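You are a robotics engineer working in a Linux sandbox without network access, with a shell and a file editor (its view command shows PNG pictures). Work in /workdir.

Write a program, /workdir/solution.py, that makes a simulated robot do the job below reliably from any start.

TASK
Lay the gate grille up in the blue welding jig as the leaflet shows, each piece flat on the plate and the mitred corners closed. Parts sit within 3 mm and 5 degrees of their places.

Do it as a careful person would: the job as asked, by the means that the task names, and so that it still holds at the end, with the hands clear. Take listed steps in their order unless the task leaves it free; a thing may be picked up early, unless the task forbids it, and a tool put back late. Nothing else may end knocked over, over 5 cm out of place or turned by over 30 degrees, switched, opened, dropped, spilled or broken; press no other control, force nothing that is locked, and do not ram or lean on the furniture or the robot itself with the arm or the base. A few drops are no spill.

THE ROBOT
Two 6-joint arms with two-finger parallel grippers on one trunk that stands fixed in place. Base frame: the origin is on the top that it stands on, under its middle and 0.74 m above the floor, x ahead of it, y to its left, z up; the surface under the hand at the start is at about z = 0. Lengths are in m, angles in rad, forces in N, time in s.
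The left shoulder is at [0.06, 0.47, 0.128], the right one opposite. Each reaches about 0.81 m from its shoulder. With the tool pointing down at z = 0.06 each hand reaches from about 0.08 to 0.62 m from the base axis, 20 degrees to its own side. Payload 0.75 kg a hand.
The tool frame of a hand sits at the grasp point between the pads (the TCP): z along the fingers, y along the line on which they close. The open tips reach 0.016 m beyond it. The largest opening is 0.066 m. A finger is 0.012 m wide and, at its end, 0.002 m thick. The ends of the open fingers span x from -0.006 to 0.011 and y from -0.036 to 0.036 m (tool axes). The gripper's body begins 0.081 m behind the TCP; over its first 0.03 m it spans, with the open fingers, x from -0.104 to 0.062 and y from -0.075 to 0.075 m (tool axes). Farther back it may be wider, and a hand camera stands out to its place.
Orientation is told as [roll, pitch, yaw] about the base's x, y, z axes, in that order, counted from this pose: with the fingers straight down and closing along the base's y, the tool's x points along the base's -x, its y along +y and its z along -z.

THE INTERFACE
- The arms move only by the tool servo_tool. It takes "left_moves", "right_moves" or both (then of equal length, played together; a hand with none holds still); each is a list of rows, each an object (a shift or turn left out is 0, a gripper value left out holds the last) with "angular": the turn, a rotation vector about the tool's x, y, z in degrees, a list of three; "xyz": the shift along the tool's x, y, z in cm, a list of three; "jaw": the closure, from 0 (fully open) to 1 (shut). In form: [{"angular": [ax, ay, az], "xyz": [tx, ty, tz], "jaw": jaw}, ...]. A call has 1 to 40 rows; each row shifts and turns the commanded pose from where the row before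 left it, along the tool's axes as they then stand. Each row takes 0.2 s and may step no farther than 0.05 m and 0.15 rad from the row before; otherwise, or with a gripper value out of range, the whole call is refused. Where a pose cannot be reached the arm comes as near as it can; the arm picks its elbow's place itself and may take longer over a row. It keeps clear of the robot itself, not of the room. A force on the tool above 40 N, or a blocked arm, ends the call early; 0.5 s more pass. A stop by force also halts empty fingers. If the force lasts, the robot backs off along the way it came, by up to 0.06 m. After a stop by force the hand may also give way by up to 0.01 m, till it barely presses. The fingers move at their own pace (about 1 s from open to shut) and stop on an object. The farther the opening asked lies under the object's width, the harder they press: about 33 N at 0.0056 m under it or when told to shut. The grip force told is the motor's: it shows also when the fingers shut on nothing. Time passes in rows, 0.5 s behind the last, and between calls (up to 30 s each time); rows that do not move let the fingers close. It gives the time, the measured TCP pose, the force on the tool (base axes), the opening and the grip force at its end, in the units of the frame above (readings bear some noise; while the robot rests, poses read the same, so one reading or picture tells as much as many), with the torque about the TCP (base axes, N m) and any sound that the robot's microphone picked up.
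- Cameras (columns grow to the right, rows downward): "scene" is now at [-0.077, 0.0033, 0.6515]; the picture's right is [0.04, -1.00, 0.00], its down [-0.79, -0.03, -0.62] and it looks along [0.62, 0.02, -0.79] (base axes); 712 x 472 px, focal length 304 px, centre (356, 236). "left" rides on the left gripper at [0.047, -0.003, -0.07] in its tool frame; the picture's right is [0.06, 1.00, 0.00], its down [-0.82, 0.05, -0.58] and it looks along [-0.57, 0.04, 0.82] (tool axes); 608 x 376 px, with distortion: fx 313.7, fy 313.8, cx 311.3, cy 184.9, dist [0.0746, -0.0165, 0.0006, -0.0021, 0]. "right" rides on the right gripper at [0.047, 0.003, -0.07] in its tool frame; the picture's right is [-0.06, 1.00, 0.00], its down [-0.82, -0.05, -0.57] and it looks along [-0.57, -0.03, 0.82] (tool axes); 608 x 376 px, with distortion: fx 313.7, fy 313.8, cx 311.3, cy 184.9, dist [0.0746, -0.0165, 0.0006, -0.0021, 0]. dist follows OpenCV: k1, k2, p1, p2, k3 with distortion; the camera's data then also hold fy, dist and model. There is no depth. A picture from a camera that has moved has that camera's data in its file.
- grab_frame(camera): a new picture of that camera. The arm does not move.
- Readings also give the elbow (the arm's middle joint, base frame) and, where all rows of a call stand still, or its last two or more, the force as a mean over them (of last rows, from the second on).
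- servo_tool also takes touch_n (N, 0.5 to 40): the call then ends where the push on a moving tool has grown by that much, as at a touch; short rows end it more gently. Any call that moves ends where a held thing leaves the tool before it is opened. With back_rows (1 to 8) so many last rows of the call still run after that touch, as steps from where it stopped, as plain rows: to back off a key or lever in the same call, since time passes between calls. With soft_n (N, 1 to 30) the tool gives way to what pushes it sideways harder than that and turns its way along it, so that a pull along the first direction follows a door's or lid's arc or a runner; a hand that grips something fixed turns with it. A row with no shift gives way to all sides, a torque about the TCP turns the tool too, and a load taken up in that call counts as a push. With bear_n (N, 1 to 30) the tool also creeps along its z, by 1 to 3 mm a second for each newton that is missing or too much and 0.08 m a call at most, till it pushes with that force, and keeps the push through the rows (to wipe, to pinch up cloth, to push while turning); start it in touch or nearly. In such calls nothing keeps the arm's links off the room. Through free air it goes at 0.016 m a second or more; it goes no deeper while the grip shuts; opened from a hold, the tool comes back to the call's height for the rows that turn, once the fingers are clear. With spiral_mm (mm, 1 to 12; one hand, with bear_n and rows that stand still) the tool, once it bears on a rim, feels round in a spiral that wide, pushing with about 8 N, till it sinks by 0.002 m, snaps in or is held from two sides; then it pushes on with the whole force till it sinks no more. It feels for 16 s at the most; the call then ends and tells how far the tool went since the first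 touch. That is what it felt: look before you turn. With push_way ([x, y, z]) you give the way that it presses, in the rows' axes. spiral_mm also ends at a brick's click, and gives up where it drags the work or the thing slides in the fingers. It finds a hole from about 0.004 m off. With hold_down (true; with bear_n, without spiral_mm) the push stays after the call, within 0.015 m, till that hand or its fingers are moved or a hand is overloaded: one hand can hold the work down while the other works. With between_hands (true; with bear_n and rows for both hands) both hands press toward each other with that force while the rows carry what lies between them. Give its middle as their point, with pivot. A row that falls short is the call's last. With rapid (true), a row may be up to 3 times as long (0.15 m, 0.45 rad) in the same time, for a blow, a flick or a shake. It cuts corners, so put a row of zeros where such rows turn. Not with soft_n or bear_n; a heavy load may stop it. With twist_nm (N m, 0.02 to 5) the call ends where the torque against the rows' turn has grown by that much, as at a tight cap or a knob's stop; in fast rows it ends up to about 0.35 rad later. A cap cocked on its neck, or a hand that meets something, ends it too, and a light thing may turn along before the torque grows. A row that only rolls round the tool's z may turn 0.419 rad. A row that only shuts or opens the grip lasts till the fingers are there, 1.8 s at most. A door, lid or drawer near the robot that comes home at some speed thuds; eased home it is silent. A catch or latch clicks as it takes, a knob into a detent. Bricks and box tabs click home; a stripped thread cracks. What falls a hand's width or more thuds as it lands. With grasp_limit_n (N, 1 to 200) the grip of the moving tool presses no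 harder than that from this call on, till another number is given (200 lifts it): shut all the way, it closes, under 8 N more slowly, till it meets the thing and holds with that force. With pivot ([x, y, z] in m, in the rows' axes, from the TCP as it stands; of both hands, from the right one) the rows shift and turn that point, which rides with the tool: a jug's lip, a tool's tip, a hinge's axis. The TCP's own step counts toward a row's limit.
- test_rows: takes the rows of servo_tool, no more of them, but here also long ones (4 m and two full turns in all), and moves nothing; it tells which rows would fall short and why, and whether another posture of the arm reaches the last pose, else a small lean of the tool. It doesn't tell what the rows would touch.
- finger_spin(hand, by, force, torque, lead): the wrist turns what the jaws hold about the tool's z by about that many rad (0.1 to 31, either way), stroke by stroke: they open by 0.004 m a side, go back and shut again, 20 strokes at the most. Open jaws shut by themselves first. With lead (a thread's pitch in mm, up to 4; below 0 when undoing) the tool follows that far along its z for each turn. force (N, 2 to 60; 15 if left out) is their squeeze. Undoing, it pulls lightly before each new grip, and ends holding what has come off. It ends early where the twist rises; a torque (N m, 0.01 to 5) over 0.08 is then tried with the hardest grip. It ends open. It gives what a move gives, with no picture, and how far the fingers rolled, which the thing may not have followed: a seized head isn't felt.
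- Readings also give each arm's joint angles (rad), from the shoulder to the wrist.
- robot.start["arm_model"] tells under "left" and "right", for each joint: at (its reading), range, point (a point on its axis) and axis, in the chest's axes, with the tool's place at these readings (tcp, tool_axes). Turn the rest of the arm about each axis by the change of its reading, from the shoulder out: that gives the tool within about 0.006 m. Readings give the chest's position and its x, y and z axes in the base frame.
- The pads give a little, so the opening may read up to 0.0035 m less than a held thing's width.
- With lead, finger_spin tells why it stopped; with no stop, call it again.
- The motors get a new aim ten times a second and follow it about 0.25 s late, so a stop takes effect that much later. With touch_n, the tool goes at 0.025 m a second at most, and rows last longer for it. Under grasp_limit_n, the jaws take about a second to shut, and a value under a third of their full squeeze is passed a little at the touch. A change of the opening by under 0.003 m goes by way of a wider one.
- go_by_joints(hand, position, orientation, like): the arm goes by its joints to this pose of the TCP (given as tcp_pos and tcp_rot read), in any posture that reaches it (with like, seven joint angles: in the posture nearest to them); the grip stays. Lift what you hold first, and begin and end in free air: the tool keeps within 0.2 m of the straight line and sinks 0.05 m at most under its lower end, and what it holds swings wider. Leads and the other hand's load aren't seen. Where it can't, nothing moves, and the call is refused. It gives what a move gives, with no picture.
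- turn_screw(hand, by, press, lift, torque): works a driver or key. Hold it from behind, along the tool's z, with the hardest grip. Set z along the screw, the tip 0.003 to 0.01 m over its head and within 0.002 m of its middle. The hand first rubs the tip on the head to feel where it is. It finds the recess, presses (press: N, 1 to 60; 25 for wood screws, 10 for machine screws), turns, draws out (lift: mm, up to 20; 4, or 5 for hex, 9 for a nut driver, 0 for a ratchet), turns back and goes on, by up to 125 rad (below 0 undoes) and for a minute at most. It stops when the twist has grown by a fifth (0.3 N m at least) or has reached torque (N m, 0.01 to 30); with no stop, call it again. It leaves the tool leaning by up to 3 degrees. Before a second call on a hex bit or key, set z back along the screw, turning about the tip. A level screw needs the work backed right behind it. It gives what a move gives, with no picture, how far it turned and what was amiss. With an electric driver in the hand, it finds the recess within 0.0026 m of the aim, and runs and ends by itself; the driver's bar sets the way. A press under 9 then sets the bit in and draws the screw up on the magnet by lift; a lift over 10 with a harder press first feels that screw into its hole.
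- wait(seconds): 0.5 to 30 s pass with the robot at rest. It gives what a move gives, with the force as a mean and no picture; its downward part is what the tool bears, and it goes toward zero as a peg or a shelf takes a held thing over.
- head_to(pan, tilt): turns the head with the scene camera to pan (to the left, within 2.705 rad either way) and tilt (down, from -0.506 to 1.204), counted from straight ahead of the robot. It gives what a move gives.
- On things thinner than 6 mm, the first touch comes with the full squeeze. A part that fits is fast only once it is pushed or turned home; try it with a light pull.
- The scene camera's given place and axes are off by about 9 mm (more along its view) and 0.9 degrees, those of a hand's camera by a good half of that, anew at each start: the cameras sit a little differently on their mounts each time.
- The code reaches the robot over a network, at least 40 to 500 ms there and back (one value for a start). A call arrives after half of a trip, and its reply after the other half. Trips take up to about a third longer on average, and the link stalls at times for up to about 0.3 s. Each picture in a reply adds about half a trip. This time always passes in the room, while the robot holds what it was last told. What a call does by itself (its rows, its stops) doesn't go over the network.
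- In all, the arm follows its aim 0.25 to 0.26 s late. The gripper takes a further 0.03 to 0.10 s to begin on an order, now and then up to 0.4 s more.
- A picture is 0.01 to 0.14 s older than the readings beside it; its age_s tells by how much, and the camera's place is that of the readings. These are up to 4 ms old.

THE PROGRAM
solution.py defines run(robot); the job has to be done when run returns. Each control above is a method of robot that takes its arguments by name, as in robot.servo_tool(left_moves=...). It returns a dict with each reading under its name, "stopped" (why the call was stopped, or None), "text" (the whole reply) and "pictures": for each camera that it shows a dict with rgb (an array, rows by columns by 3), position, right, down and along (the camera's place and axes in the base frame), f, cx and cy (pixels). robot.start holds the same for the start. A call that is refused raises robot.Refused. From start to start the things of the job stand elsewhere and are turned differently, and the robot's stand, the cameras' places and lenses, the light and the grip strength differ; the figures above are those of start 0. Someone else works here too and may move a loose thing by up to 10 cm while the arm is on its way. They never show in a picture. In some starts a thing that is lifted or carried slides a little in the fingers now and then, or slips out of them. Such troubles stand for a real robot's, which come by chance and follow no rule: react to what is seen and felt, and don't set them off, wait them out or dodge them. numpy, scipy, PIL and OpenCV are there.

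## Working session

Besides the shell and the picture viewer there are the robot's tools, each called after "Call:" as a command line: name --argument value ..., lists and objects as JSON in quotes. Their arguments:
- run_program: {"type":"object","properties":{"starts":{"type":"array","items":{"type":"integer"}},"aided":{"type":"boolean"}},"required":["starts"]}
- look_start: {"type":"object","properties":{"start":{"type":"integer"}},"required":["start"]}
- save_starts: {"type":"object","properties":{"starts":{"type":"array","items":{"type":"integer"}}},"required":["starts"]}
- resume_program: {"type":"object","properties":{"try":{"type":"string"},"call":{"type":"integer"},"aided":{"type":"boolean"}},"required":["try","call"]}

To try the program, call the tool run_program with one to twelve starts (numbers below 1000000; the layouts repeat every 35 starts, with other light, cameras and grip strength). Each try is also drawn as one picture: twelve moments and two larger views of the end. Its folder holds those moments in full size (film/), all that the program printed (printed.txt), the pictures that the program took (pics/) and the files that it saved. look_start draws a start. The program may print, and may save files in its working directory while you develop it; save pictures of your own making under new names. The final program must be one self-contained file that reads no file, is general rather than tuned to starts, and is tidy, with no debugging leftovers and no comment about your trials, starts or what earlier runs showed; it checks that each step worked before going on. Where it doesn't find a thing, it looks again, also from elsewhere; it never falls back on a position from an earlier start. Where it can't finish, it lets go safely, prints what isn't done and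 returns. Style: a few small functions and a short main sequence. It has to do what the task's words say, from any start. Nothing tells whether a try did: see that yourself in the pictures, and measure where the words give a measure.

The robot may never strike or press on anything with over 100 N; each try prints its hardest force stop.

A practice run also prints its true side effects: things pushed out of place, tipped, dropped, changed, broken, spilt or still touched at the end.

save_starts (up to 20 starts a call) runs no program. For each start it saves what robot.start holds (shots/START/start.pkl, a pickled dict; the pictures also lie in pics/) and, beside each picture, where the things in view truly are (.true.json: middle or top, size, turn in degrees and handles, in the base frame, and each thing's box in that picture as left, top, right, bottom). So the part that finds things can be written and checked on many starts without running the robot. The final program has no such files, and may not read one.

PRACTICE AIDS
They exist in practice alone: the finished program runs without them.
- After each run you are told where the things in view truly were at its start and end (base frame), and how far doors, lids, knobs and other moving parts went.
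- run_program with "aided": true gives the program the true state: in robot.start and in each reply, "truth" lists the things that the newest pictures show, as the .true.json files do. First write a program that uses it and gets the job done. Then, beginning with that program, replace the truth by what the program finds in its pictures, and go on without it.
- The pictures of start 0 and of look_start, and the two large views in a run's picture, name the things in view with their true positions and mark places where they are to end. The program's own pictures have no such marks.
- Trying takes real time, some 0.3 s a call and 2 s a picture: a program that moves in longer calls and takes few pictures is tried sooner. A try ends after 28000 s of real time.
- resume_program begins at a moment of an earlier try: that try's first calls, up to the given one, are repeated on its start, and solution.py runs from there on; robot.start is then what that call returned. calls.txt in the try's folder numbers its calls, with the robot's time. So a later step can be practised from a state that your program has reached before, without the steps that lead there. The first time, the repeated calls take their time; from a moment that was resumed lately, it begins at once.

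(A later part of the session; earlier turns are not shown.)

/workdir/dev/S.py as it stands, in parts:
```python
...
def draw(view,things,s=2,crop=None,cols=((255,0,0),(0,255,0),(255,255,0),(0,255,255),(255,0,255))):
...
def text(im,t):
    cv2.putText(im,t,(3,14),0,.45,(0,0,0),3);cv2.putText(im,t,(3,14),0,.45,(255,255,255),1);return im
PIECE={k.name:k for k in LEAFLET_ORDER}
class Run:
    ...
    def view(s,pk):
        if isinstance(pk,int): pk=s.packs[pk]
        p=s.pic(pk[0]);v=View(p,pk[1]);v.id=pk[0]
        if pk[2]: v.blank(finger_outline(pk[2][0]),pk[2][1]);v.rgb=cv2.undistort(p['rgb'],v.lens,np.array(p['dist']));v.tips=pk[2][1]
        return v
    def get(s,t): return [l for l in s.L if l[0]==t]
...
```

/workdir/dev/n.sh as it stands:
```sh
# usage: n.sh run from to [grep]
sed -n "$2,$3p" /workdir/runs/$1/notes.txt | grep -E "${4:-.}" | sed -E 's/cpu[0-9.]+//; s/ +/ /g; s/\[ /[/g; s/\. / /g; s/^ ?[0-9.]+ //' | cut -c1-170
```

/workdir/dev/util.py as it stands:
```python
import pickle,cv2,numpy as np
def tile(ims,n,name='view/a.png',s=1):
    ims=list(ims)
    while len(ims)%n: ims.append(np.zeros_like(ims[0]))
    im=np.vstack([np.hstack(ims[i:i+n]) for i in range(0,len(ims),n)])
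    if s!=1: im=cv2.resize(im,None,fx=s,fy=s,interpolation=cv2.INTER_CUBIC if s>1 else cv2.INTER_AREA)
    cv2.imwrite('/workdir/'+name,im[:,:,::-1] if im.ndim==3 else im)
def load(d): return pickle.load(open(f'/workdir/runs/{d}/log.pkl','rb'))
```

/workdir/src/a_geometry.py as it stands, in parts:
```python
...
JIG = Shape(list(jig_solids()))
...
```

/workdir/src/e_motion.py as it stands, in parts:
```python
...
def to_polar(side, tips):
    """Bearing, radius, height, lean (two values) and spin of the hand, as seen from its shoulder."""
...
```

```bash
cd /workdir && ls runs/012_start35 runs/012_start35/film && sh dev/n.sh 012_start35 80 400 'PLAN|TROUBLE|!!|review|look'
```

```text
runs/012_start35:
calls.txt
film
film.png
log.pkl
notes.txt
pics
printed.txt
solution.py

runs/012_start35/film:
00_0s.png
01_63s.png
02_127s.png
03_222s.png
04_362s.png
05_570s.png
06_788s.png
07_1033s.png
08_1214s.png
09_1494s.png
10_1850s.png
11_2210s.png
c298 p73 review place None [9.9 7.4] jig [81.7 -30.5 25.7] y-90.7 t7.7 true-est [-0.5 -0.7 0.2] tilt 9
c298 p73 PLAN ring left 0.0 [384.5 83.5 25.7] y-44.8 t7.7 -> [381.7 74 22 ] y-44.4 t0.0 grasp [0 0 -3 0 -0 0.] 
c303 p74 look [-1.3 0 0.4 0 -0.1 0 ] 0.59 true-est [1.5 -0.9 -0.2] tilt 9
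c331 p80 review place 1 [0.3 2 ] jig [71.9 -27.8 21.2] y-90.5 t2.6 true-est [0.3 -0.9 0.8] tilt 0
c331 p80 PLAN diamond right 0.5 [284.2 -473.1 12.1] y-7.4 t2.6 -> [327.2 1.3 22 ] y45.6 t0.0 grasp [0 0 -3 0 -0 0.] 
c336 p81 TROUBLE the diamond is not where it was
c336 p81 look [0.2 4.5 -0 0 0 0 ] 0.18 true-est [19.7 5.8 -2.4] tilt 0
c342 p83 review place None [489.1 12.2] jig [-472.1 57 10.5] y-97.7 t1.6 true-est [1.9 1.3 -0.5] tilt 0
c342 p83 PLAN diamond right 0.5 [302.5 -471.1 10.5] y-7.1 t1.6 -> [327.2 1.3 22 ] y45.6 t0.0 grasp [0 0 -3 0 -0 0.] 
c345 p84 look [-0.4 -0.1 0.1 0.1 -0 -0.1] 0.77 true-est [2.3 1.4 -0.6] tilt 0
c379 p90 review place None [16.5 8.2] jig [5.8 14.7 26.4] y-42.6 t8.1 true-est [-0.1 0.4 0.6] tilt 10
c379 p90 PLAN diamond left 0.0 [340 7.2 26.4] y-42.6 t8.1 -> [327.2 1.3 22 ] y-44.4 t0.0 grasp [0 0 -3 0 -0 0.] 
c384 p91 look [-0.1 0.4 0.3 -0 -0.1 -0 ] 0.73 true-est [-0.3 -0.5 0.3] tilt 10
c410 p97 review place 0 [0.7 0.1] jig [0.6 27.5 22 ] y-44.7 t0.2 true-est [0.7 -0.1 0 ] tilt 0
c410 p97 PLAN diamond right 1.3 [364.9 -418.1 20.3] y47.7 t24.9 -> [382.4 1.8 22 ] y-44.4 t0.0 grasp [0 0 1 0 -0 0.] 
c416 p98 TROUBLE the diamond is not where it was
c416 p98 look [4.3 -2.4 -2.1 0 0 -0.1] 0.20 true-est [12.5 -8.4 -1 ] tilt 0
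c422 p100 review place None [419.2 4.8] jig [-418.3 -18.5 25.8] y-44.2 t2.4 true-est [2 -0.1 -0.7] tilt 0
c422 p100 PLAN diamond right 0.7 [377.5 -416.6 25.8] y46.4 t2.4 -> [382.4 1.8 22 ] y-44.4 t0.0 grasp [0 0 -3 0 -0 0.] 
c425 p101 look [-0.5 0.1 0.1 0 -0.1 0 ] 0.69 true-est [2.6 -0.2 -0.8] tilt 0
c464 p107 review place None [15.8 6.5] jig [8.5 -36.1 25.4] y-39.2 t8.2 true-est [0.3 0.4 -0.4] tilt 10
c464 p107 PLAN diamond left 0.1 [390.8 10.4 25.4] y-128.6 t8.2 -> [382.4 1.8 22 ] y-44.4 t0.0 grasp [0 0 -3 0 -0 0.] 
c471 p108 look [-0.8 -0.4 0.3 -0 -0.1 -0 ] 0.57 true-est [0.4 0 -0.7] tilt 10
c501 p114 review place 1 [0.6 0.8] jig [0.5 -27.7 22.8] y-45.1 t0.1 true-est [-1.6 -0.6 -0.8] tilt 0
c501 p114 PLAN bar right 1.6 [174.2 -255.6 9.6] y104.8 t0.6 -> [355.2 -34.5 20 ] y0.6 t0.0 grasp [0 0 -1 0 -0 0.] 
c508 p115 TROUBLE the bar is not where it was
c508 p115 look [0 0.2 -0 -0 -0 0 ] 0.05 true-est [-10.1 -8.9 -1.6] tilt 0
c514 p117 review place None [352.8 12.8] jig [-262.8 172.8 7.6] y13.8 t1.7 true-est [-0.4 -0.8 0.3] tilt 0
c514 p117 PLAN bar right 1.6 [184.6 -262.9 7.6] y104.4 t1.7 -> [355.2 -34.5 20 ] y0.6 t0.0 grasp [0 0 -1 0 -0 0.] 
c517 p118 look [-0.1 0.6 -0 0 0 0 ] 0.83 true-est [-0.4 -1.4 0.4] tilt 0
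c554 p122 !! servo_tool None ["right hand out of reach, approached as far as the arm can: row 1 (row 1: the arm can't take that pose from this posture; short by 0.0 m and
c554 p122 TROUBLE the right arm stopped: out of reach
c599 p136 PLAN bar None 
c599 p136 TROUBLE no way to take the bar
c605 p138 review place None [348.4 12.4] jig [-313.3 -60.4 8.2] y-15.2 t0.6 true-est [-0.1 -5.9 14.8] tilt 0
c605 p138 PLAN bar None 
c605 p138 TROUBLE no way to take the bar
c611 p140 review place None [348.4 14 ] jig [-313.3 -60.9 7.9] y-15.7 t1.9 true-est [0.2 -5.5 15 ] tilt 0
c611 p140 PLAN bar None 
c611 p140 TROUBLE no way to take the bar
c617 p142 review place None [348.3 13.8] jig [-313.3 -60.6 7.5] y-15.6 t1.4 true-est [0.2 -5.7 15.4] tilt 0
c617 p142 PLAN bar None 
c617 p142 TROUBLE no way to take the bar
c623 p144 review place None [348.7 13.6] jig [-313.5 -60.2 7.6] y-15.2 t1.3 true-est [0.4 -6 15.4] tilt 0
c623 p144 PLAN bar None 
c623 p144 TROUBLE no way to take the bar
c629 p146 review place None [348.6 14.6] jig [-313.5 -60.7 7.7] y-15.7 t2.4 true-est [0.7 -5.7 15.2] tilt 0
c629 p146 PLAN bar None 
c629 p146 TROUBLE no way to take the bar
c635 p148 review place None [348.6 14.1] jig [-313.5 -60.8 7.9] y-15.6 t2.1 true-est [0.5 -5.5 15 ] tilt 0
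c635 p148 PLAN bar None 
c635 p148 TROUBLE no way to take the bar
c641 p150 review place None [348.4 14 ] jig [-313.4 -60.3 7.6] y-15.6 t1.6 true-est [0.4 -6 15.4] tilt 0
c641 p150 PLAN bar None 
c641 p150 TROUBLE no way to take the bar
c647 p152 review place None [348.4 14 ] jig [-313.4 -60.7 7.8] y-15.8 t1.9 true-est [0.4 -5.7 15.1] tilt 0
c647 p152 PLAN long tube left 1.4 [318.2 356.6 25.1] y-82.8 t1.0 -> [419.8 2.2 22 ] y-89.4 t0.0 grasp [-33 0 -3 0 -0 0.] 
c652 p153 look [1.4 -1.2 0.1 0 -0.1 -0.1] 0.79 true-est [-1 1.2 -0.2] tilt 0
c686 p159 review place None [1.9 1.2] jig [1.7 -65 22.3] y179.8 t1.8 true-est [0.7 -0.1 -0.3] tilt 0
c686 p159 PLAN long tube left 1.0 [419.8 3.8 22.3] y-89.7 t1.8 -> [419.8 2.2 22 ] y-89.4 t0.0 grasp [-33 0 -3 0 -0 0.] 
c689 p160 look [0.4 0.5 0.1 -0 -0 0.2] 0.78 true-est [0.3 -0.5 -0.4] tilt 0
c710 p164 review place None [2.2 1.7] jig [-0 -65.3 21.2] y179.2 t2.0 true-est [-0 -0.3 0.9] tilt 0
c710 p164 PLAN long tube left 1.0 [420.1 2.2 21.2] y-90.2 t2.0 -> [419.8 2.2 22 ] y-89.4 t0.0 grasp [-33 0 -3 0 -0 0.] 
c713 p165 look [0.9 0 0.1 0 -0.1 0.2] 0.75 true-est [-0.9 -0.3 0.7] tilt 0
c735 p169 review place None [2.3 0.9] jig [1.8 -65.4 21.9] y179.7 t1.8 true-est [0.8 0.6 0.1] tilt 0
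c735 p169 PLAN long tube left 1.0 [420.2 4 21.9] y-89.8 t1.8 -> [419.8 2.2 22 ] y-89.4 t0.0 grasp [-33 0 -3 0 -0 0.] 
c738 p170 look [0.4 0.3 0.1 -0 -0 0.1] 0.78 true-est [0.4 0.3 -0 ] tilt 0
c755 p174 review place None [2.4 1.6] jig [-0.6 -65.6 21.5] y179.4 t2.3 true-est [0.4 -0.6 0.5] tilt 0
c755 p174 PLAN long tube left 1.0 [420.4 1.6 21.5] y-90.1 t2.3 -> [419.8 2.2 22 ] y-89.4 t0.0 grasp [-33 0 -3 0 -0 0.] 
c758 p175 look [0.4 0.6 0.1 -0 -0 0.3] 0.76 true-est [0 -1.2 0.4] tilt 0
c781 p179 review place 1 [1.8 1.1] jig [0.4 -65.7 21.8] y179.7 t2.0 true-est [0.4 0.3 0.2] tilt 0
c781 p179 PLAN long tube left 1.3 [180.2 206.2 9.4] y-78.0 t0.8 -> [289.8 0.9 22 ] y90.6 t0.0 grasp [33 0 -3 0 -0 0.] 
c784 p180 look [1.8 -0.4 0.1 0 -0.1 -0 ] 0.71 true-est [-1.3 0.9 0.5] tilt 0
c821 p186 review place None [13.6 14.1] jig [-3 70.1 28.5] y-4.0 t3.7 true-est [-1 -0.2 0.4] tilt 5
c821 p186 PLAN long tube right 0.9 [284.7 -2.1 28.5] y86.6 t3.7 -> [289.8 0.9 22 ] y90.6 t0.0 grasp [-33 0 -3 0 -0 0.] 
c828 p187 look [0.3 -0.7 0.1 0 -0 0.1] 0.67 true-est [-1.3 0.6 0.4] tilt 5
c831 p187 !! servo_tool stopped in row 3 (right hand): the force on the tool passed its limit at 48 N (the readings are from after the stop); the commanded pose is now th
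c831 p187 TROUBLE the right arm stopped: stopped in row 3 (right hand): the force on the tool passed its limit at 48 N (the readings are from after the stop); the command
c840 p189 review place None [13.5 1.6] jig [13.3 65.2 21.2] y0.7 t2.7 true-est [-0.3 -0.2 0.7] tilt 0
c840 p189 PLAN long tube left 1.2 [289.5 14.2 21.2] y91.3 t2.7 -> [289.8 0.9 22 ] y90.6 t0.0 grasp [17 0 -3 18 0 179.] 
c845 p190 look [-1.8 -0.5 0.2 -0 0.2 -0.1] 0.70 true-est [1.5 0.3 0.6] tilt 0
c875 p196 review place None [2.7 0.8] jig [2.6 65 21.9] y0.1 t2.9 true-est [-0.6 -0 0.1] tilt 0
c875 p196 PLAN long tube right 0.9 [289.8 3.5 21.9] y90.7 t2.9 -> [289.8 0.9 22 ] y90.6 t0.0 grasp [33 0 -3 0 -0 0.] 
c882 p197 look [-0.6 -0.5 -0 0 0 0.1] 0.72 true-est [-0.1 0.5 0.1] tilt 0
c900 p201 review place None [1.3 1.2] jig [-0 64.4 21.5] y-0.1 t2.6 true-est [0 -0.4 0.5] tilt 0
c900 p201 PLAN long tube right 0.9 [290.4 0.9 21.5] y90.5 t2.6 -> [289.8 0.9 22 ] y90.6 t0.0 grasp [33 0 -3 0 -0 0.] 
c903 p202 look [0.6 -0.3 -0 -0 -0 0.1] 0.74 true-est [-0.5 -0.1 0.5] tilt 0
c927 p206 review place None [1.2 1.2] jig [-0.2 64.4 21.4] y0.1 t2.7 true-est [-0.8 -0.5 0.6] tilt 0
c927 p206 PLAN short tube left 1.9 [511.5 334.5 10.5] y-37.7 t1.1 -> [353.7 110.5 22 ] y0.6 t0.0 grasp [0 0 1 0 -0 180.] 
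c931 p207 look [-0.3 0.1 0 0 0.1 0.1] 0.64 true-est [0.5 -0.4 -0.5] tilt 0
c961 p213 review place None [2 0.5] jig [110.3 -0.7 22.2] y-90.2 t1.4 true-est [0.3 -1.3 -0.3] tilt 0
c961 p213 PLAN short tube left 1.4 [354.4 111.9 22.2] y0.3 t1.4 -> [353.7 110.5 22 ] y0.6 t0.0 grasp [0 0 1 0 -0 0.] 
c964 p214 look [-0.1 -0.5 0.1 0 -0.1 0.1] 0.70 true-est [0.4 -0.8 -0.3] tilt 0
c970 p214 TROUBLE the fingers do not get down beside the short tube
c979 p216 review place None [2.1 0.3] jig [110.5 -0.8 22 ] y-90.2 t1.4 true-est [0.2 -1.5 -0 ] tilt 0
c979 p216 PLAN short tube left 1.5 [354.5 112 22 ] y0.4 t1.4 -> [353.7 110.5 22 ] y0.6 t0.0 grasp [0 0 1 0 -0 0.] 
c982 p217 look [-0.5 -0.2 0 0 -0 0 ] 0.75 true-est [0.7 -1.3 -0.1] tilt 0
c1006 p221 review place None [1.7 0.8] jig [109.9 -1.1 22.3] y-89.9 t2.0 true-est [-0.1 -0.8 -0.4] tilt 0
c1006 p221 PLAN short tube left 1.6 [354.8 111.4 22.3] y0.6 t2.0 -> [353.7 110.5 22 ] y0.6 t0.0 grasp [0 0 1 0 -0 0.] 
c1009 p222 look [-0.4 0 0.1 0 -0.1 0 ] 0.73 true-est [0.3 -0.9 -0.4] tilt 0
c1034 p226 review place None [2.2 0.7] jig [110.2 -1.7 22.4] y-89.9 t1.2 true-est [0.3 -1.1 -0.4] tilt 0
c1034 p226 PLAN short tube left 1.8 [355.4 111.7 22.4] y0.7 t1.2 -> [353.7 110.5 22 ] y0.6 t0.0 grasp [0 0 1 0 -0 0.] 
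c1037 p227 look [-0.3 -0 0.1 0 -0.1 0.1] 0.75 true-est [0.6 -1.1 -0.5] tilt 0
c1044 p227 TROUBLE the fingers do not get down beside the short tube
c1053 p229 review place None [2.3 1.2] jig [109.9 -1.7 22.8] y-89.7 t1.7 true-est [0.3 -0.9 -0.9] tilt 0
c1053 p229 PLAN short tube left 1.9 [355.4 111.5 22.8] y0.8 t1.7 -> [353.7 110.5 22 ] y0.6 t0.0 grasp [0 0 1 0 -0 0.] 
c1056 p230 look [-0.6 0.4 0 0 -0.1 0.1] 0.77 true-est [0.9 -1.3 -0.9] tilt 0
c1063 p230 TROUBLE the fingers do not get down beside the short tube
c1072 p232 review place None [20.7 21.5] jig [109.5 -0 23.1] y-89.5 t88.5 true-est [2 -1.1 1.4] tilt 0
c1072 p232 PLAN short tube None 
c1072 p232 TROUBLE no way to take the short tube
c1078 p234 review place None [2 0.2] jig [109.1 -1.8 21.9] y-89.5 t0.1 true-est [0.2 -1.1 0.1] tilt 0
c1078 p234 PLAN short tube left 1.9 [355.6 110.6 21.9] y1.1 t0.1 -> [353.7 110.5 22 ] y0.6 t0.0 grasp [0 0 1 0 -0 0.] 
c1081 p235 look [-0.1 0.5 0.1 -0 -0.1 0 ] 0.68 true-est [0.2 -1.5 -0 ] tilt 0
```

View /workdir/runs/012_start114/film.png

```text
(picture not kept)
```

```bash
cd /workdir && grep -n -B6 -A6 "c554" runs/012_start35/notes.txt | cut -c1-330; sed -n 548,558p runs/012_start35/calls.txt | cut -c1-400
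```

```text
181-1084.7 c532 p120 check [ 0.  0.  0.  0. -0.  0.] true-est [-1.2 -1.8  0.8] tilt 2
182-1090.9 c534 p121 check [ 0.  0.  0.  0. -0.  0.] true-est [-0.7  0.8  1.3] tilt 0
183-1099.7 c540 p121   settle z45 n6 [1.2 1.3] F [ 2.  3. -1.]
184-1108.5 c546 p121   settle z29 n6 [5.3 8.7] F [ 0. -0. 17.]
185-1117.8 c552 p121   settle z20 n6 [ 9.5 11.4] F [ 1. -1. 29.]
186-1117.8 c553 p122 check [ 0.  0.  0.  0. -0.  0.] true-est [-1.3  0.6  8.1] tilt 2
187:1120.4 c554 p122 !! servo_tool None ["right hand out of reach, approached as far as the arm can: row 1 (row 1: the arm can't take that pose from this posture; short by 0.0 m and 0.105 rad)"]
188:1120.4 c554 p122 TROUBLE the right arm stopped: out of reach
189-1129.5 c560 p124 inspect bar 0.34 [348.  -39.9   8.6] y16.1 t3.1 cpu0.2
190-1156.5 c570 p127 inspect bar 0.16 [  6.9 717.9  23. ] y0.4 t0.5 cpu0.3
191-1175.7 c577 p129 inspect bar 0.47 [ 412.7 -135.7   18.2] y0.4 t0.5 cpu0.3
192-1192.2 c583 p131 inspect bar 0.13 [ 187.9 -688.8   19.6] y50.5 t12.3 cpu0.1
193-1207.7 c590 p133 inspect bar 0.15 [  9.1 739.6   7.3] y8.8 t1.3 cpu0.2
194-1228.5 c599 p136 inspect bar 0.53 [ 425.7 -316.3   15.5] y70.1 t9.5 cpu0.2
548 1111.8 s servo_tool
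549 1113.5 s servo_tool
550 1114.9 s servo_tool
551 1116.3 s servo_tool
552 1117.8 s servo_tool
553 1118.1 s grab_frame
554 1120.4 s servo_tool
555 1120.7 s test_rows
556 1123.4 s servo_tool
557 1123.7 s grab_frame
558 1124.7 s test_rows
```

```bash
cd /workdir/dev && sh n.sh 012_start35 170 190; cat > v1.py <<'E'
from S import *
R=Run(sys.argv[1]);ims=[]
chk={l[2]:l for l in R.get('check')}
for i in map(int,sys.argv[2:]):
    v=R.view(i);th=[]
    if i in chk: th=[(PIECE[chk[i][1]],chk[i][5]@chk[i][4])]
    ims.append(text(draw(v,th+[(JIG,R.jig)],1),'p%d'%i)[:376,:608])
tile(ims,2)
E
OMP_NUM_THREADS=1 python3 v1.py 012_start35 119 120 121 122 123 124
```

```text
c501 p114 PLAN bar right 1.6 [174.2 -255.6 9.6] y104.8 t0.6 -> [355.2 -34.5 20 ] y0.6 t0.0 grasp [0 0 -1 0 -0 0.] 
c508 p115 TROUBLE the bar is not where it was
c508 p115 look [0 0.2 -0 -0 -0 0 ] 0.05 true-est [-10.1 -8.9 -1.6] tilt 0
c514 p117 inspect bar 0.59 [184.6 -262.9 7.6] y104.4 t1.7 
c514 p117 review place None [352.8 12.8] jig [-262.8 172.8 7.6] y13.8 t1.7 true-est [-0.4 -0.8 0.3] tilt 0
c514 p117 PLAN bar right 1.6 [184.6 -262.9 7.6] y104.4 t1.7 -> [355.2 -34.5 20 ] y0.6 t0.0 grasp [0 0 -1 0 -0 0.] 
c517 p118 look [-0.1 0.6 -0 0 0 0 ] 0.83 true-est [-0.4 -1.4 0.4] tilt 0
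c524 p118 settle z26 n6 [2.3 0.9] F [-1 -2 0.]
c528 p118 settle z7 n4 [2.8 -0.1] F [1 -0 1.]
c529 p118 hold gap 15.1 [0.6 0 0.2 0 -0.1 0 ]
c530 p119 check [0 0 0 0 -0 0.] true-est [-1 -1.8 0.3] tilt 2
c532 p120 check [0 0 0 0 -0 0.] true-est [-1.2 -1.8 0.8] tilt 2
c534 p121 check [0 0 0 0 -0 0.] true-est [-0.7 0.8 1.3] tilt 0
c540 p121 settle z45 n6 [1.2 1.3] F [2 3 -1.]
c546 p121 settle z29 n6 [5.3 8.7] F [0 -0 17.]
c552 p121 settle z20 n6 [9.5 11.4] F [1 -1 29.]
c553 p122 check [0 0 0 0 -0 0.] true-est [-1.3 0.6 8.1] tilt 2
c554 p122 !! servo_tool None ["right hand out of reach, approached as far as the arm can: row 1 (row 1: the arm can't take that pose from this posture; short by 0.0 m and
c554 p122 TROUBLE the right arm stopped: out of reach
c560 p124 inspect bar 0.34 [348 -39.9 8.6] y16.1 t3.1 
c570 p127 inspect bar 0.16 [6.9 717.9 23 ] y0.4 t0.5 
```

View /workdir/view/a.png

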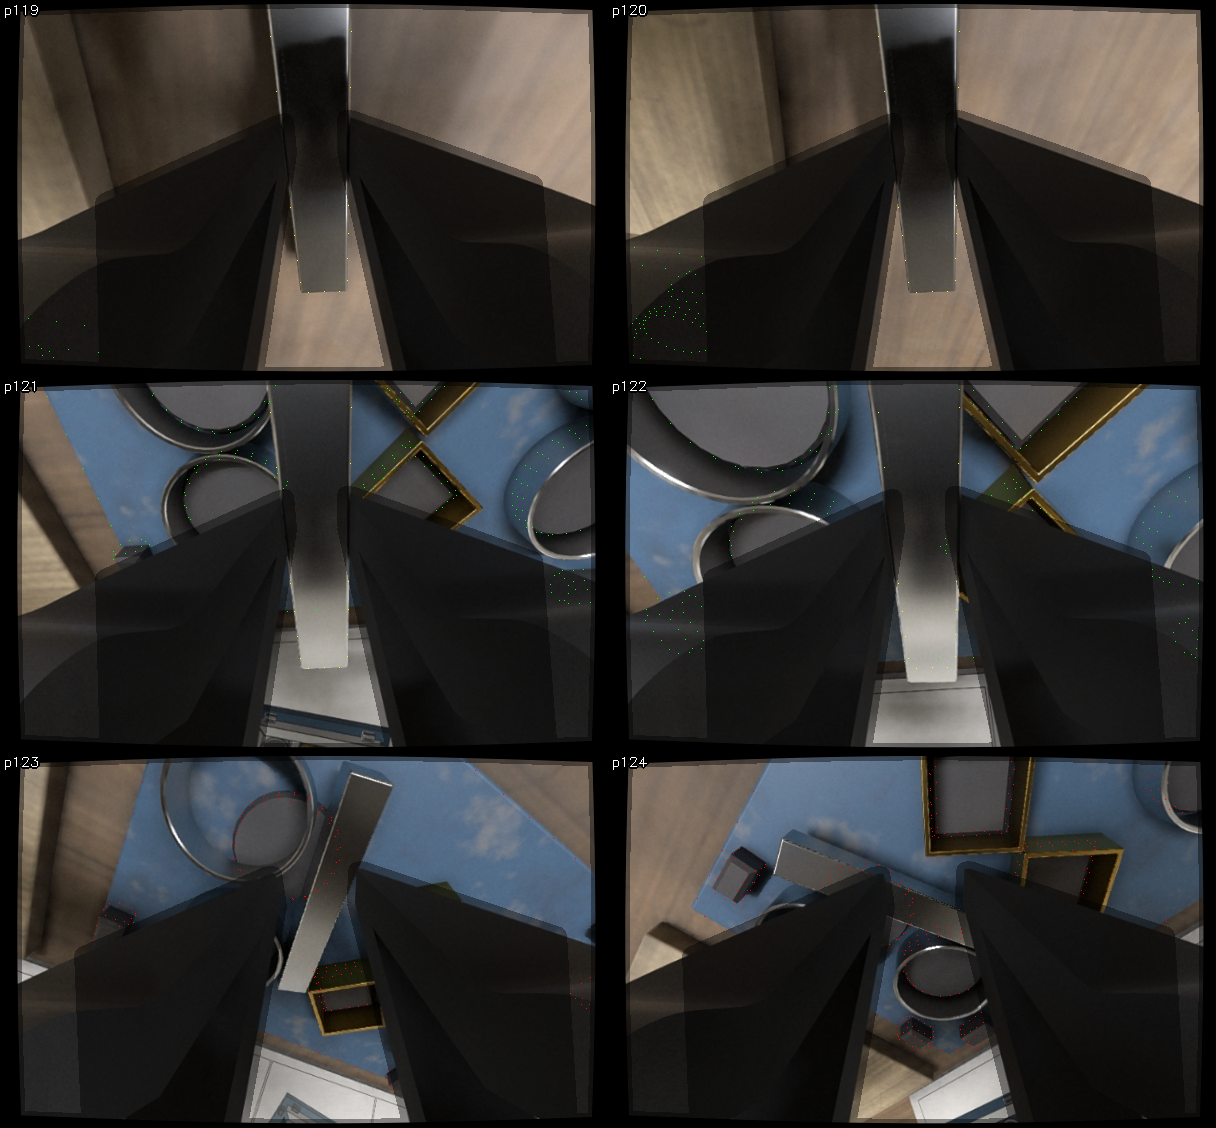

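```bash
cd /workdir/dev && awk '{split($2,a,"c")} 1' ../runs/012_start35/notes.txt | grep -nE "c(27[0-9]|28[0-9]|29[0-8]|35[0-9]|36[0-9]|37[0-9]|43[5-9]|44[0-9]|45[0-9]|79[0-9]|80[0-9]|81[0-9]) " | sed -E 's/cpu[0-9.]+//; s/ +/ /g; s/\[ /[/g; s/\. / /g; s/\[-?0 -?0 -?0 -?0 -?0 -?0.\]//' | cut -c1-110; sed -n 1,30p ../runs/012_start35/notes.txt | cut -c1-150
```

```text
82: 567.3 c270 p67 hold gap 52.5 [-1.8 0 -2.3 0 0.3 0 ]
83: 567.3 c271 p68 check  true-est [3.3 -0.6 0.8] tilt 0
84: 570.3 c273 p69 check  true-est [3.8 -0.6 1.4] tilt 0
85: 586.0 c276 p70 check  true-est [-0 -0.8 0.1] tilt 4
86: 595.2 c282 p70 settle z31 n6 [6.6 9.7] F [3 6 -2.]
87: 603.7 c288 p70 settle z22 n6 [7.4 13.5] F [-0 -1 -1.]
88: 603.7 c289 p71 check  true-est [0.3 -0.1 -0 ] tilt 0
89: 621.6 c298 p73 inspect ring 0.74 [384.5 83.5 25.7] y-0.1 t7.7 
90: 621.6 c298 p73 review place None [9.9 7.4] jig [81.7 -30.5 25.7] y-90.7 t7.7 true-est [-0.5 -0.7 0.2] tilt
91: 621.6 c298 p73 PLAN ring left 0.0 [384.5 83.5 25.7] y-44.8 t7.7 -> [381.7 74 22 ] y-44.4 t0.0 grasp [0 0 -
113: 723.3 c351 p84 settle z8 n4 [1.1 0.5] F [1 1 1.]
114: 724.7 c352 p84 hold gap 37.1 [0.7 0 -0.4 0 0.2 0 ]
115: 724.7 c353 p85 check  true-est [2.2 1 -0.6] tilt 0
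116: 727.7 c355 p86 check  true-est [1.7 1.8 -0.4] tilt 0
117: 734.0 c357 p87 check  true-est [0.5 0.5 0.3] tilt 2
118: 742.7 c363 p87 settle z29 n6 [3.3 3.9] F [1 3 -1.]
119: 750.3 c369 p87 settle z20 n6 [6.9 5.9] F [4 5 2.]
120: 750.3 c370 p88 check  true-est [0.1 -0.3 -0.4] tilt 1
121: 766.3 c379 p90 inspect diamond 0.78 [340 7.2 26.4] y48.0 t8.1 
122: 766.3 c379 p90 review place None [16.5 8.2] jig [5.8 14.7 26.4] y-42.6 t8.1 true-est [-0.1 0.4 0.6] tilt 
123: 766.3 c379 p90 PLAN diamond left 0.0 [340 7.2 26.4] y-42.6 t8.1 -> [327.2 1.3 22 ] y-44.4 t0.0 grasp [0 0
149: 891.9 c436 p104 check  true-est [-0.1 0.2 0.4] tilt 3
150: 900.5 c442 p104 settle z45 n6 [8.3 10.8] F [4 6 -0.]
151: 909.0 c448 p104 settle z29 n6 [7.4 7.7] F [3 4 -1.]
152: 917.2 c454 p104 settle z19 n6 [6.9 7.5] F [4 6 -1.]
153: 917.2 c455 p105 check  true-est [-0.4 0.8 -0 ] tilt 2
288:1557.3 c791 p182 check  true-est [-1.6 1 1 ] tilt 1
289:1566.5 c793 p183 check  true-est [-2.3 -1 0.9] tilt 0
290:1569.9 c795 p183 settle z44 n2 [0.6 0.2] F [0 1 -2.]
291:1573.8 c798 p183 settle z33 n3 [0.4 -0.5] F [-1 3 2.]
292:1581.5 c804 p183 settle z22 n6 [5.3 2.1] F [-3 -1 21.]
293:1589.0 c810 p183 settle z19 n6 [8.4 1.7] F [-5 1 25.]
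294:1589.0 c811 p184 check  true-est [-1.2 0.5 4.8] tilt 4
  16.8 c5 p2 eye left True
  52.9 c19 p7 eye right True
 134.1 c45 p14 inspect diamond 0.53 [ 364.9 -418.1   20.3] y47.7 t24.9 cpu0.2
 144.5 c51 p16 inspect diamond 0.71 [ 284.2 -473.1   12.1] y82.6 t2.6 cpu0.3
 154.7 c57 p18 inspect ring 0.74 [ 204.9 -392.8   10.6] y0.0 t0.3 cpu0.2
 166.8 c63 p20 inspect ring 0.75 [ 499.6 -401.7   11.9] y0.0 t0.9 cpu0.1
 178.3 c69 p22 inspect ring 0.72 [ 392.7 -195.8   26.1] y0.0 t0.2 cpu0.1
 189.2 c75 p24 inspect ring 0.77 [ 277.3 -248.2   27.1] y-0.0 t0.2 cpu0.2
 229.0 c83 p26 inspect long tube 0.63 short tube 0.68 bar 0.21 [385.7 325.6  25.5] y92.4 t1.3 cpu1.8
 240.7 c89 p28 inspect long tube 0.63 short tube 0.68 bar 0.28 [511.5 334.5  10.5] y-37.7 t1.1 cpu0.9
 260.5 c96 p30 inspect long tube 0.68 bar 0.14 [180.2 206.2   9.4] y-78.0 t0.8 cpu0.6
 282.0 c103 p32 inspect long tube 0.36 bar 0.74 [ 411.6 -319.4   24.6] y75.4 t1.3 cpu0.6
 294.4 c109 p34 inspect long tube 0.41 bar 0.70 [ 174.2 -255.6    9.6] y104.8 t0.6 cpu0.7
 316.2 c116 p36 inspect long tube 0.66 [318.2 356.6  25.1] y-82.8 t1.0 cpu0.4
 316.2 c116 p36 PLAN ring right 0.2 [ 277.3 -248.2   27.1] y45.0 t0.2 -> [327.9 -70.9  22. ] y60.6 t0.0 grasp [ 0.  0. -3.  0. -0.  0.] cpu0.0
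 336.2 c121 p37 look [-0.3  0.1  0.   0.  -0.   0. ] 0.68 true-est [ 6.7 -7.9 -2.2] tilt 0
 342.1 c125 p37   settle z43 n3 [ 0.7 -0.9] F [ 1.  1. -2.]
 345.0 c127 p37   settle z24 n2 [ 1.  -1.3] F [ 2.  1. -1.]
 347.0 c128 p37 hold gap 52.9 [ 1.4  0.   1.4  0.  -0.2  0. ]
 347.0 c129 p38 check [0. 0. 0. 0. 0. 0.] true-est [ 5.9 -7.3 -2.2] tilt 0
 349.6 c131 p39 check [0. 0. 0. 0. 0. 0.] true-est [ 5.3 -7.1 -1.9] tilt 1
 352.5 c133 p40 check [0. 0. 0. 0. 0. 0.] true-est [-0.3 -0.2 -1.3] tilt 0
 355.8 c135 p40   settle z44 n2 [0.4 0.5] F [1. 1. 1.]
 359.9 c138 p40   settle z28 n3 [0.9 0.2] F [-1. -0.  0.]
 363.7 c141 p40   settle z18 n3 [0.7 0.1] F [-1. -1.  7.]
 363.7 c142 p41 check [0. 0. 0. 0. 0. 0.] true-est [-0.1 -0.8 -0.6] tilt 0
 378.4 c151 p43 inspect ring 0.75 [328.3 -71.1  21. ] y0.0 t1.6 cpu0.1
 378.4 c151 p43 review place 2 [0.4 1.8] jig [-72.3  27.2  21. ] y-90.6 t1.6 true-est [0.2 0.3 1. ] tilt 0
 378.4 c151 p43 PLAN ring right 0.2 [ 392.7 -195.8   26.1] y45.0 t0.2 -> [383.1 -70.4  22. ] y45.6 t0.0 grasp [ 0.  0. -3.  0. -0.  0.] cpu0.0
 386.5 c154 p44 look [ 2.3 -0.5 -0.1  0.   0.  -0. ] 0.67 true-est [ 6.  -1.1 -1. ] tilt 0
```

```bash
cd /workdir/dev && grep -nE " p(16[7-9]|17[0-6]) " ../runs/012_start114/notes.txt | sed -E 's/cpu[0-9.]+//; s/ +/ /g; s/\[ /[/g; s/\. / /g' | cut -c1-170; OMP_NUM_THREADS=1 python3 v1.py 012_start114 169 170 172 173 174 175
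```

```text
270:1201.6 c772 p168 inspect long tube 0.66 [279.5 -54.7 21 ] y175.0 t3.0 
271:1201.6 c772 p168 review place 0 [1 1.7] jig [-0.2 65.3 21 ] y-0.1 t3.0 true-est [0.5 -0.1 1 ] tilt 0
272:1201.6 c772 p168 PLAN short tube left 5.2 [469.6 316.1 11 ] y94.1 t88.1 -> [300 260 29.9] y-65.0 t145.0 grasp [0 5 -0 -90 -0 0.] 
273:1225.6 c777 p169 look [-1.4 0 -2.2 -0 0.1 -0.1] 0.64 true-est [0.6 -1.1 3.4] tilt 90
274:1229.3 c780 p169 settle z34 n2 [0.7 0.5] F [0 0 1.]
275:1230.7 c781 p169 settle z15 n1 [0.9 0.8] F [0 -0 1.]
276:1231.9 c782 p169 hold gap 19.4 [0.8 -0.5 0 0 0 0 ]
277:1231.9 c783 p170 check [0 0 -0 0 0 0.] true-est [0.6 -1.1 3.3] tilt 90
278:1234.3 c785 p171 check [0 0 -0 0 0 0.] true-est [0.2 -0.8 3.3] tilt 90
279:1248.4 c788 p172 check [0 0 -0 0 0 0.] true-est [1.4 -3.3 -2.5] tilt 147
280:1250.0 c789 p172 settle z45 n1 [1.9 2.2] F [-0 0 -1.]
281:1251.2 c790 p172 settle z33 n1 [1.5 0.9] F [-0 0 0.]
282:1251.2 c791 p173 check [0 0 -0 0 0 0.] true-est [1.2 -3.3 -3.1] tilt 147
283:1265.2 c800 p175 inspect short tube 0.55 [314.6 264.4 23 ] y115.0 t88.8 
284:1265.2 c800 p175 review place None [320.8 21 ] jig [-7.4 -255.7 23 ] y-60.0 t88.8 true-est [-1 2 2.1] tilt 90
285:1265.2 c800 p175 PLAN short tube None 
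286:1265.2 c800 p175 TROUBLE no way to take the short tube
```

View /workdir/view/a.png

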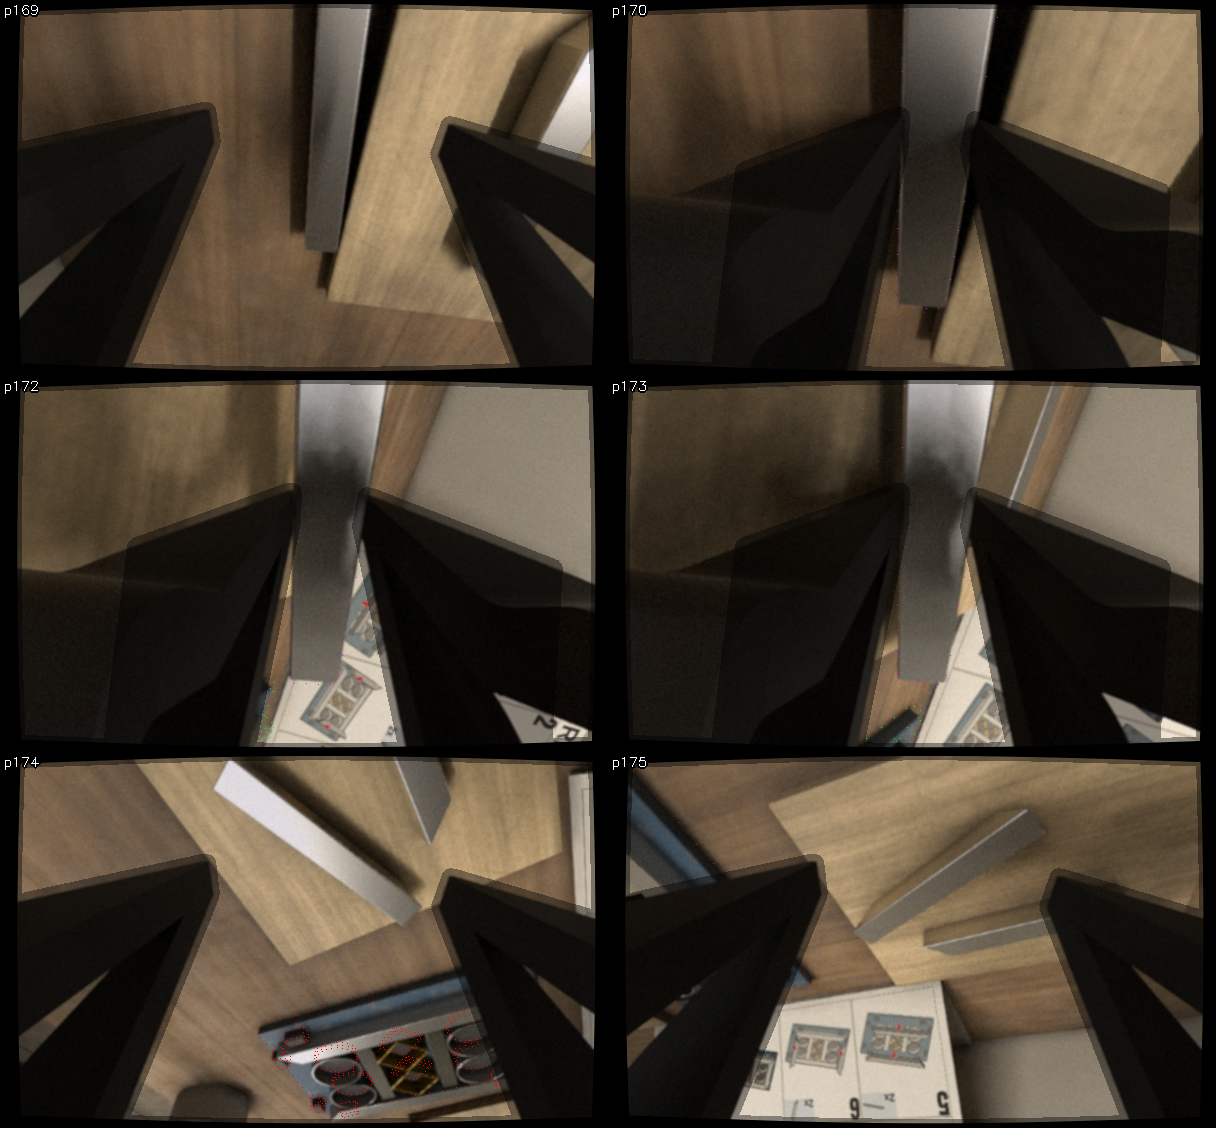

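```bash
cd /workdir/dev && cat > f1.py <<'E'
from S import *
R=Run(sys.argv[1]);a,b=map(float,sys.argv[2:4])
for l in R.get('follow'):
    _,side,n,goal,tips,sag,lead,err,F,clk=l
    if a<=clk<=b: print('%.1f'%clk,side[0],n,'r%.2f'%to_polar(side,goal)[1],'z%.0f'%(goal[2,3]*1000),'err',(err*1000).round().astype(int),'lead',lead.round(1),'sag',(sag*1000).round().astype(int),((tips-goal)[:3,3]*1000).round(1))
E
OMP_NUM_THREADS=1 python3 f1.py 012_start35 884 918 | sed -E 's/ +/ /g; s/\[ /[/g'; echo;  OMP_NUM_THREADS=1 python3 f1.py 012_start35 584 604 | sed -E 's/ +/ /g; s/\[ /[/g'
```

```text
891.9 r 33 r0.57 z59 err [14 -83 116 11 -50 11] lead [-1. 1. -1. 0.5 1. -1. ] sag [9 -17 40 25 -40 -34] [13.3 1.8 -12.4]
893.9 r 2 r0.57 z45 err [6 -27 46 11 -8 5] lead [1. -1. 1. 1. -1. 1.] sag [13 -33 40 31 -40 -30] [8.6 2.6 -1.6]
895.1 r 1 r0.57 z45 err [1 -11 37 8 -6 -2] lead [1. -1. 1. 1. -1. 1.] sag [14 -40 40 36 -40 -32] [5.3 4.5 5.1]
896.4 r 1 r0.57 z45 err [0 -6 36 -4 -7 5] lead [1. -1. 1. 1. -1. -1.] sag [14 -40 40 34 -40 -29] [2.8 5.9 7.5]
897.6 r 1 r0.57 z45 err [0 -1 40 0 -7 4] lead [1. -1. 1. -1. -1. 1.] sag [14 -40 40 34 -40 -27] [4.1 6.5 11.4]
899.0 r 2 r0.57 z45 err [-1 -2 44 5 -8 -6] lead [1. -1. 1. -0.8 -1. 1. ] sag [13 -40 40 37 -40 -30] [4.8 6.8 12.4]
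900.5 r 2 r0.57 z45 err [-1 0 36 -2 0 3] lead [0.2 -1. 1. 1. -1. -1. ] sag [13 -40 40 36 -40 -29] [3.5 7.6 10.8]
902.3 r 4 r0.57 z29 err [5 8 33 0 -1 2] lead [-0.7 1. 1. -0.9 -1. 1. ] sag [15 -35 40 36 -40 -28] [6.6 5.9 14.3]
903.8 r 2 r0.57 z29 err [2 2 29 2 3 -3] lead [1. 1. 1. -0.9 -1. 1. ] sag [17 -34 40 37 -38 -29] [5.6 6.1 10. ]
905.3 r 2 r0.57 z29 err [2 -1 27 -4 -3 7] lead [1. 1. 1. 1. 1. -1.] sag [18 -35 40 34 -40 -25] [3. 5. 7.4]
906.5 r 1 r0.57 z29 err [1 -1 25 2 1 -4] lead [1. -0.1 1. -1. -1. 1. ] sag [18 -35 40 36 -39 -28] [4.1 5. 7. ]
907.8 r 1 r0.57 z29 err [-1 0 25 -1 -2 0] lead [1. -0.9 1. 1. 0.4 -1. ] sag [18 -36 40 35 -40 -27] [2.5 5.2 7.2]
909.0 r 1 r0.57 z29 err [-1 -1 27 0 4 2] lead [0.2 -1. 1. 0.3 -1. -0.9] sag [17 -36 40 35 -38 -26] [3.4 6.6 7.7]
910.6 r 3 r0.57 z19 err [-1 5 22 0 4 -1] lead [-0.7 1. 1. 0.1 -1. 0.5] sag [16 -33 40 35 -36 -27] [3.2 6.3 9.5]
912.1 r 2 r0.57 z19 err [2 5 19 -1 -11 0] lead [-1. 1. 1. 0.4 1. -0.7] sag [18 -30 40 35 -40 -27] [2.4 2.2 8.7]
913.5 r 2 r0.57 z19 err [2 1 23 0 0 0] lead [1. 1. 1. -0.6 -1. -0.4] sag [19 -29 40 35 -40 -27] [4.2 4.6 7.7]
914.8 r 1 r0.57 z19 err [1 -4 29 0 -8 3] lead [1. 1. 1. -0.9 -0.9 -0.1] sag [20 -32 40 34 -40 -25] [3.4 4.2 6.5]
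916.0 r 1 r0.57 z19 err [-4 -3 29 5 0 -4] lead [1. -1. 1. -1. -1. 1.] sag [17 -33 40 37 -40 -27] [2.4 7. 7.2]
917.2 r 1 r0.57 z19 err [0 -2 29 -3 -2 1] lead [-1. -1. 1. 1. -0.5 -1. ] sag [17 -35 40 35 -40 -26] [3.1 6.2 7.5]

586.0 r 33 r0.63 z61 err [26 -69 82 37 -44 29] lead [1. 1. -1. -1. 1. -1.] sag [10 -20 40 25 -40 -22] [23.9 -6.7 -14. ]
588.2 r 3 r0.63 z31 err [11 -26 40 7 -12 11] lead [1. -1. 1. 1. -1. 1.] sag [16 -36 40 29 -40 -16] [9.8 0.8 -2.2]
589.4 r 1 r0.63 z31 err [6 -11 39 0 -12 8] lead [1. -1. 1. 1. -1. 1.] sag [20 -40 40 29 -40 -11] [6.2 3.9 6.4]
590.9 r 2 r0.63 z31 err [1 -5 38 5 -8 -5] lead [1. -1. 1. 1. -1. 1.] sag [21 -40 40 32 -40 -14] [4.6 5.9 10.5]
592.3 r 2 r0.63 z31 err [1 -4 41 0 -12 2] lead [1. -1. 1. 1. -1. -1.] sag [22 -40 40 32 -40 -12] [3.9 6.6 11.7]
593.7 r 2 r0.63 z31 err [0 -2 32 1 -5 -1] lead [1. -1. 1. 0.9 -1. 1. ] sag [21 -40 40 33 -40 -13] [3. 6.3 10.1]
595.2 r 2 r0.63 z31 err [-1 1 24 4 1 -8] lead [0.9 -1. 1. 1. -1. -0.4] sag [21 -39 40 35 -39 -18] [2.8 5.9 9.7]
596.6 r 2 r0.63 z22 err [0 -3 26 -2 -9 6] lead [0.4 1. 1. 1. -1. -0.8] sag [21 -40 40 34 -40 -14] [1.8 4.3 7.1]
597.8 r 1 r0.63 z22 err [2 -5 31 0 -3 5] lead [0.8 -1. 1. -1. -1. 1. ] sag [22 -40 40 34 -40 -12] [3.8 5.8 8.2]
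599.3 r 2 r0.63 z22 err [1 -3 30 4 -3 -7] lead [1. -1. 1. -0.7 -1. 1. ] sag [23 -40 40 36 -40 -16] [3.7 5.9 8.8]
600.8 r 2 r0.63 z22 err [1 -1 31 -1 -4 1] lead [1. -1. 1. 1. -1. -1.] sag [23 -40 40 35 -40 -15] [3. 6.3 10.4]
602.3 r 2 r0.63 z22 err [0 -1 34 -1 -9 3] lead [1. -1. 1. -0.3 -1. -0.2] sag [23 -40 40 35 -40 -14] [2.6 6.3 10.9]
603.7 r 2 r0.63 z22 err [-1 0 40 0 -15 2] lead [0.7 -1. 1. -1. -1. 1. ] sag [22 -40 40 35 -40 -13] [2.6 6.9 13.5]
```

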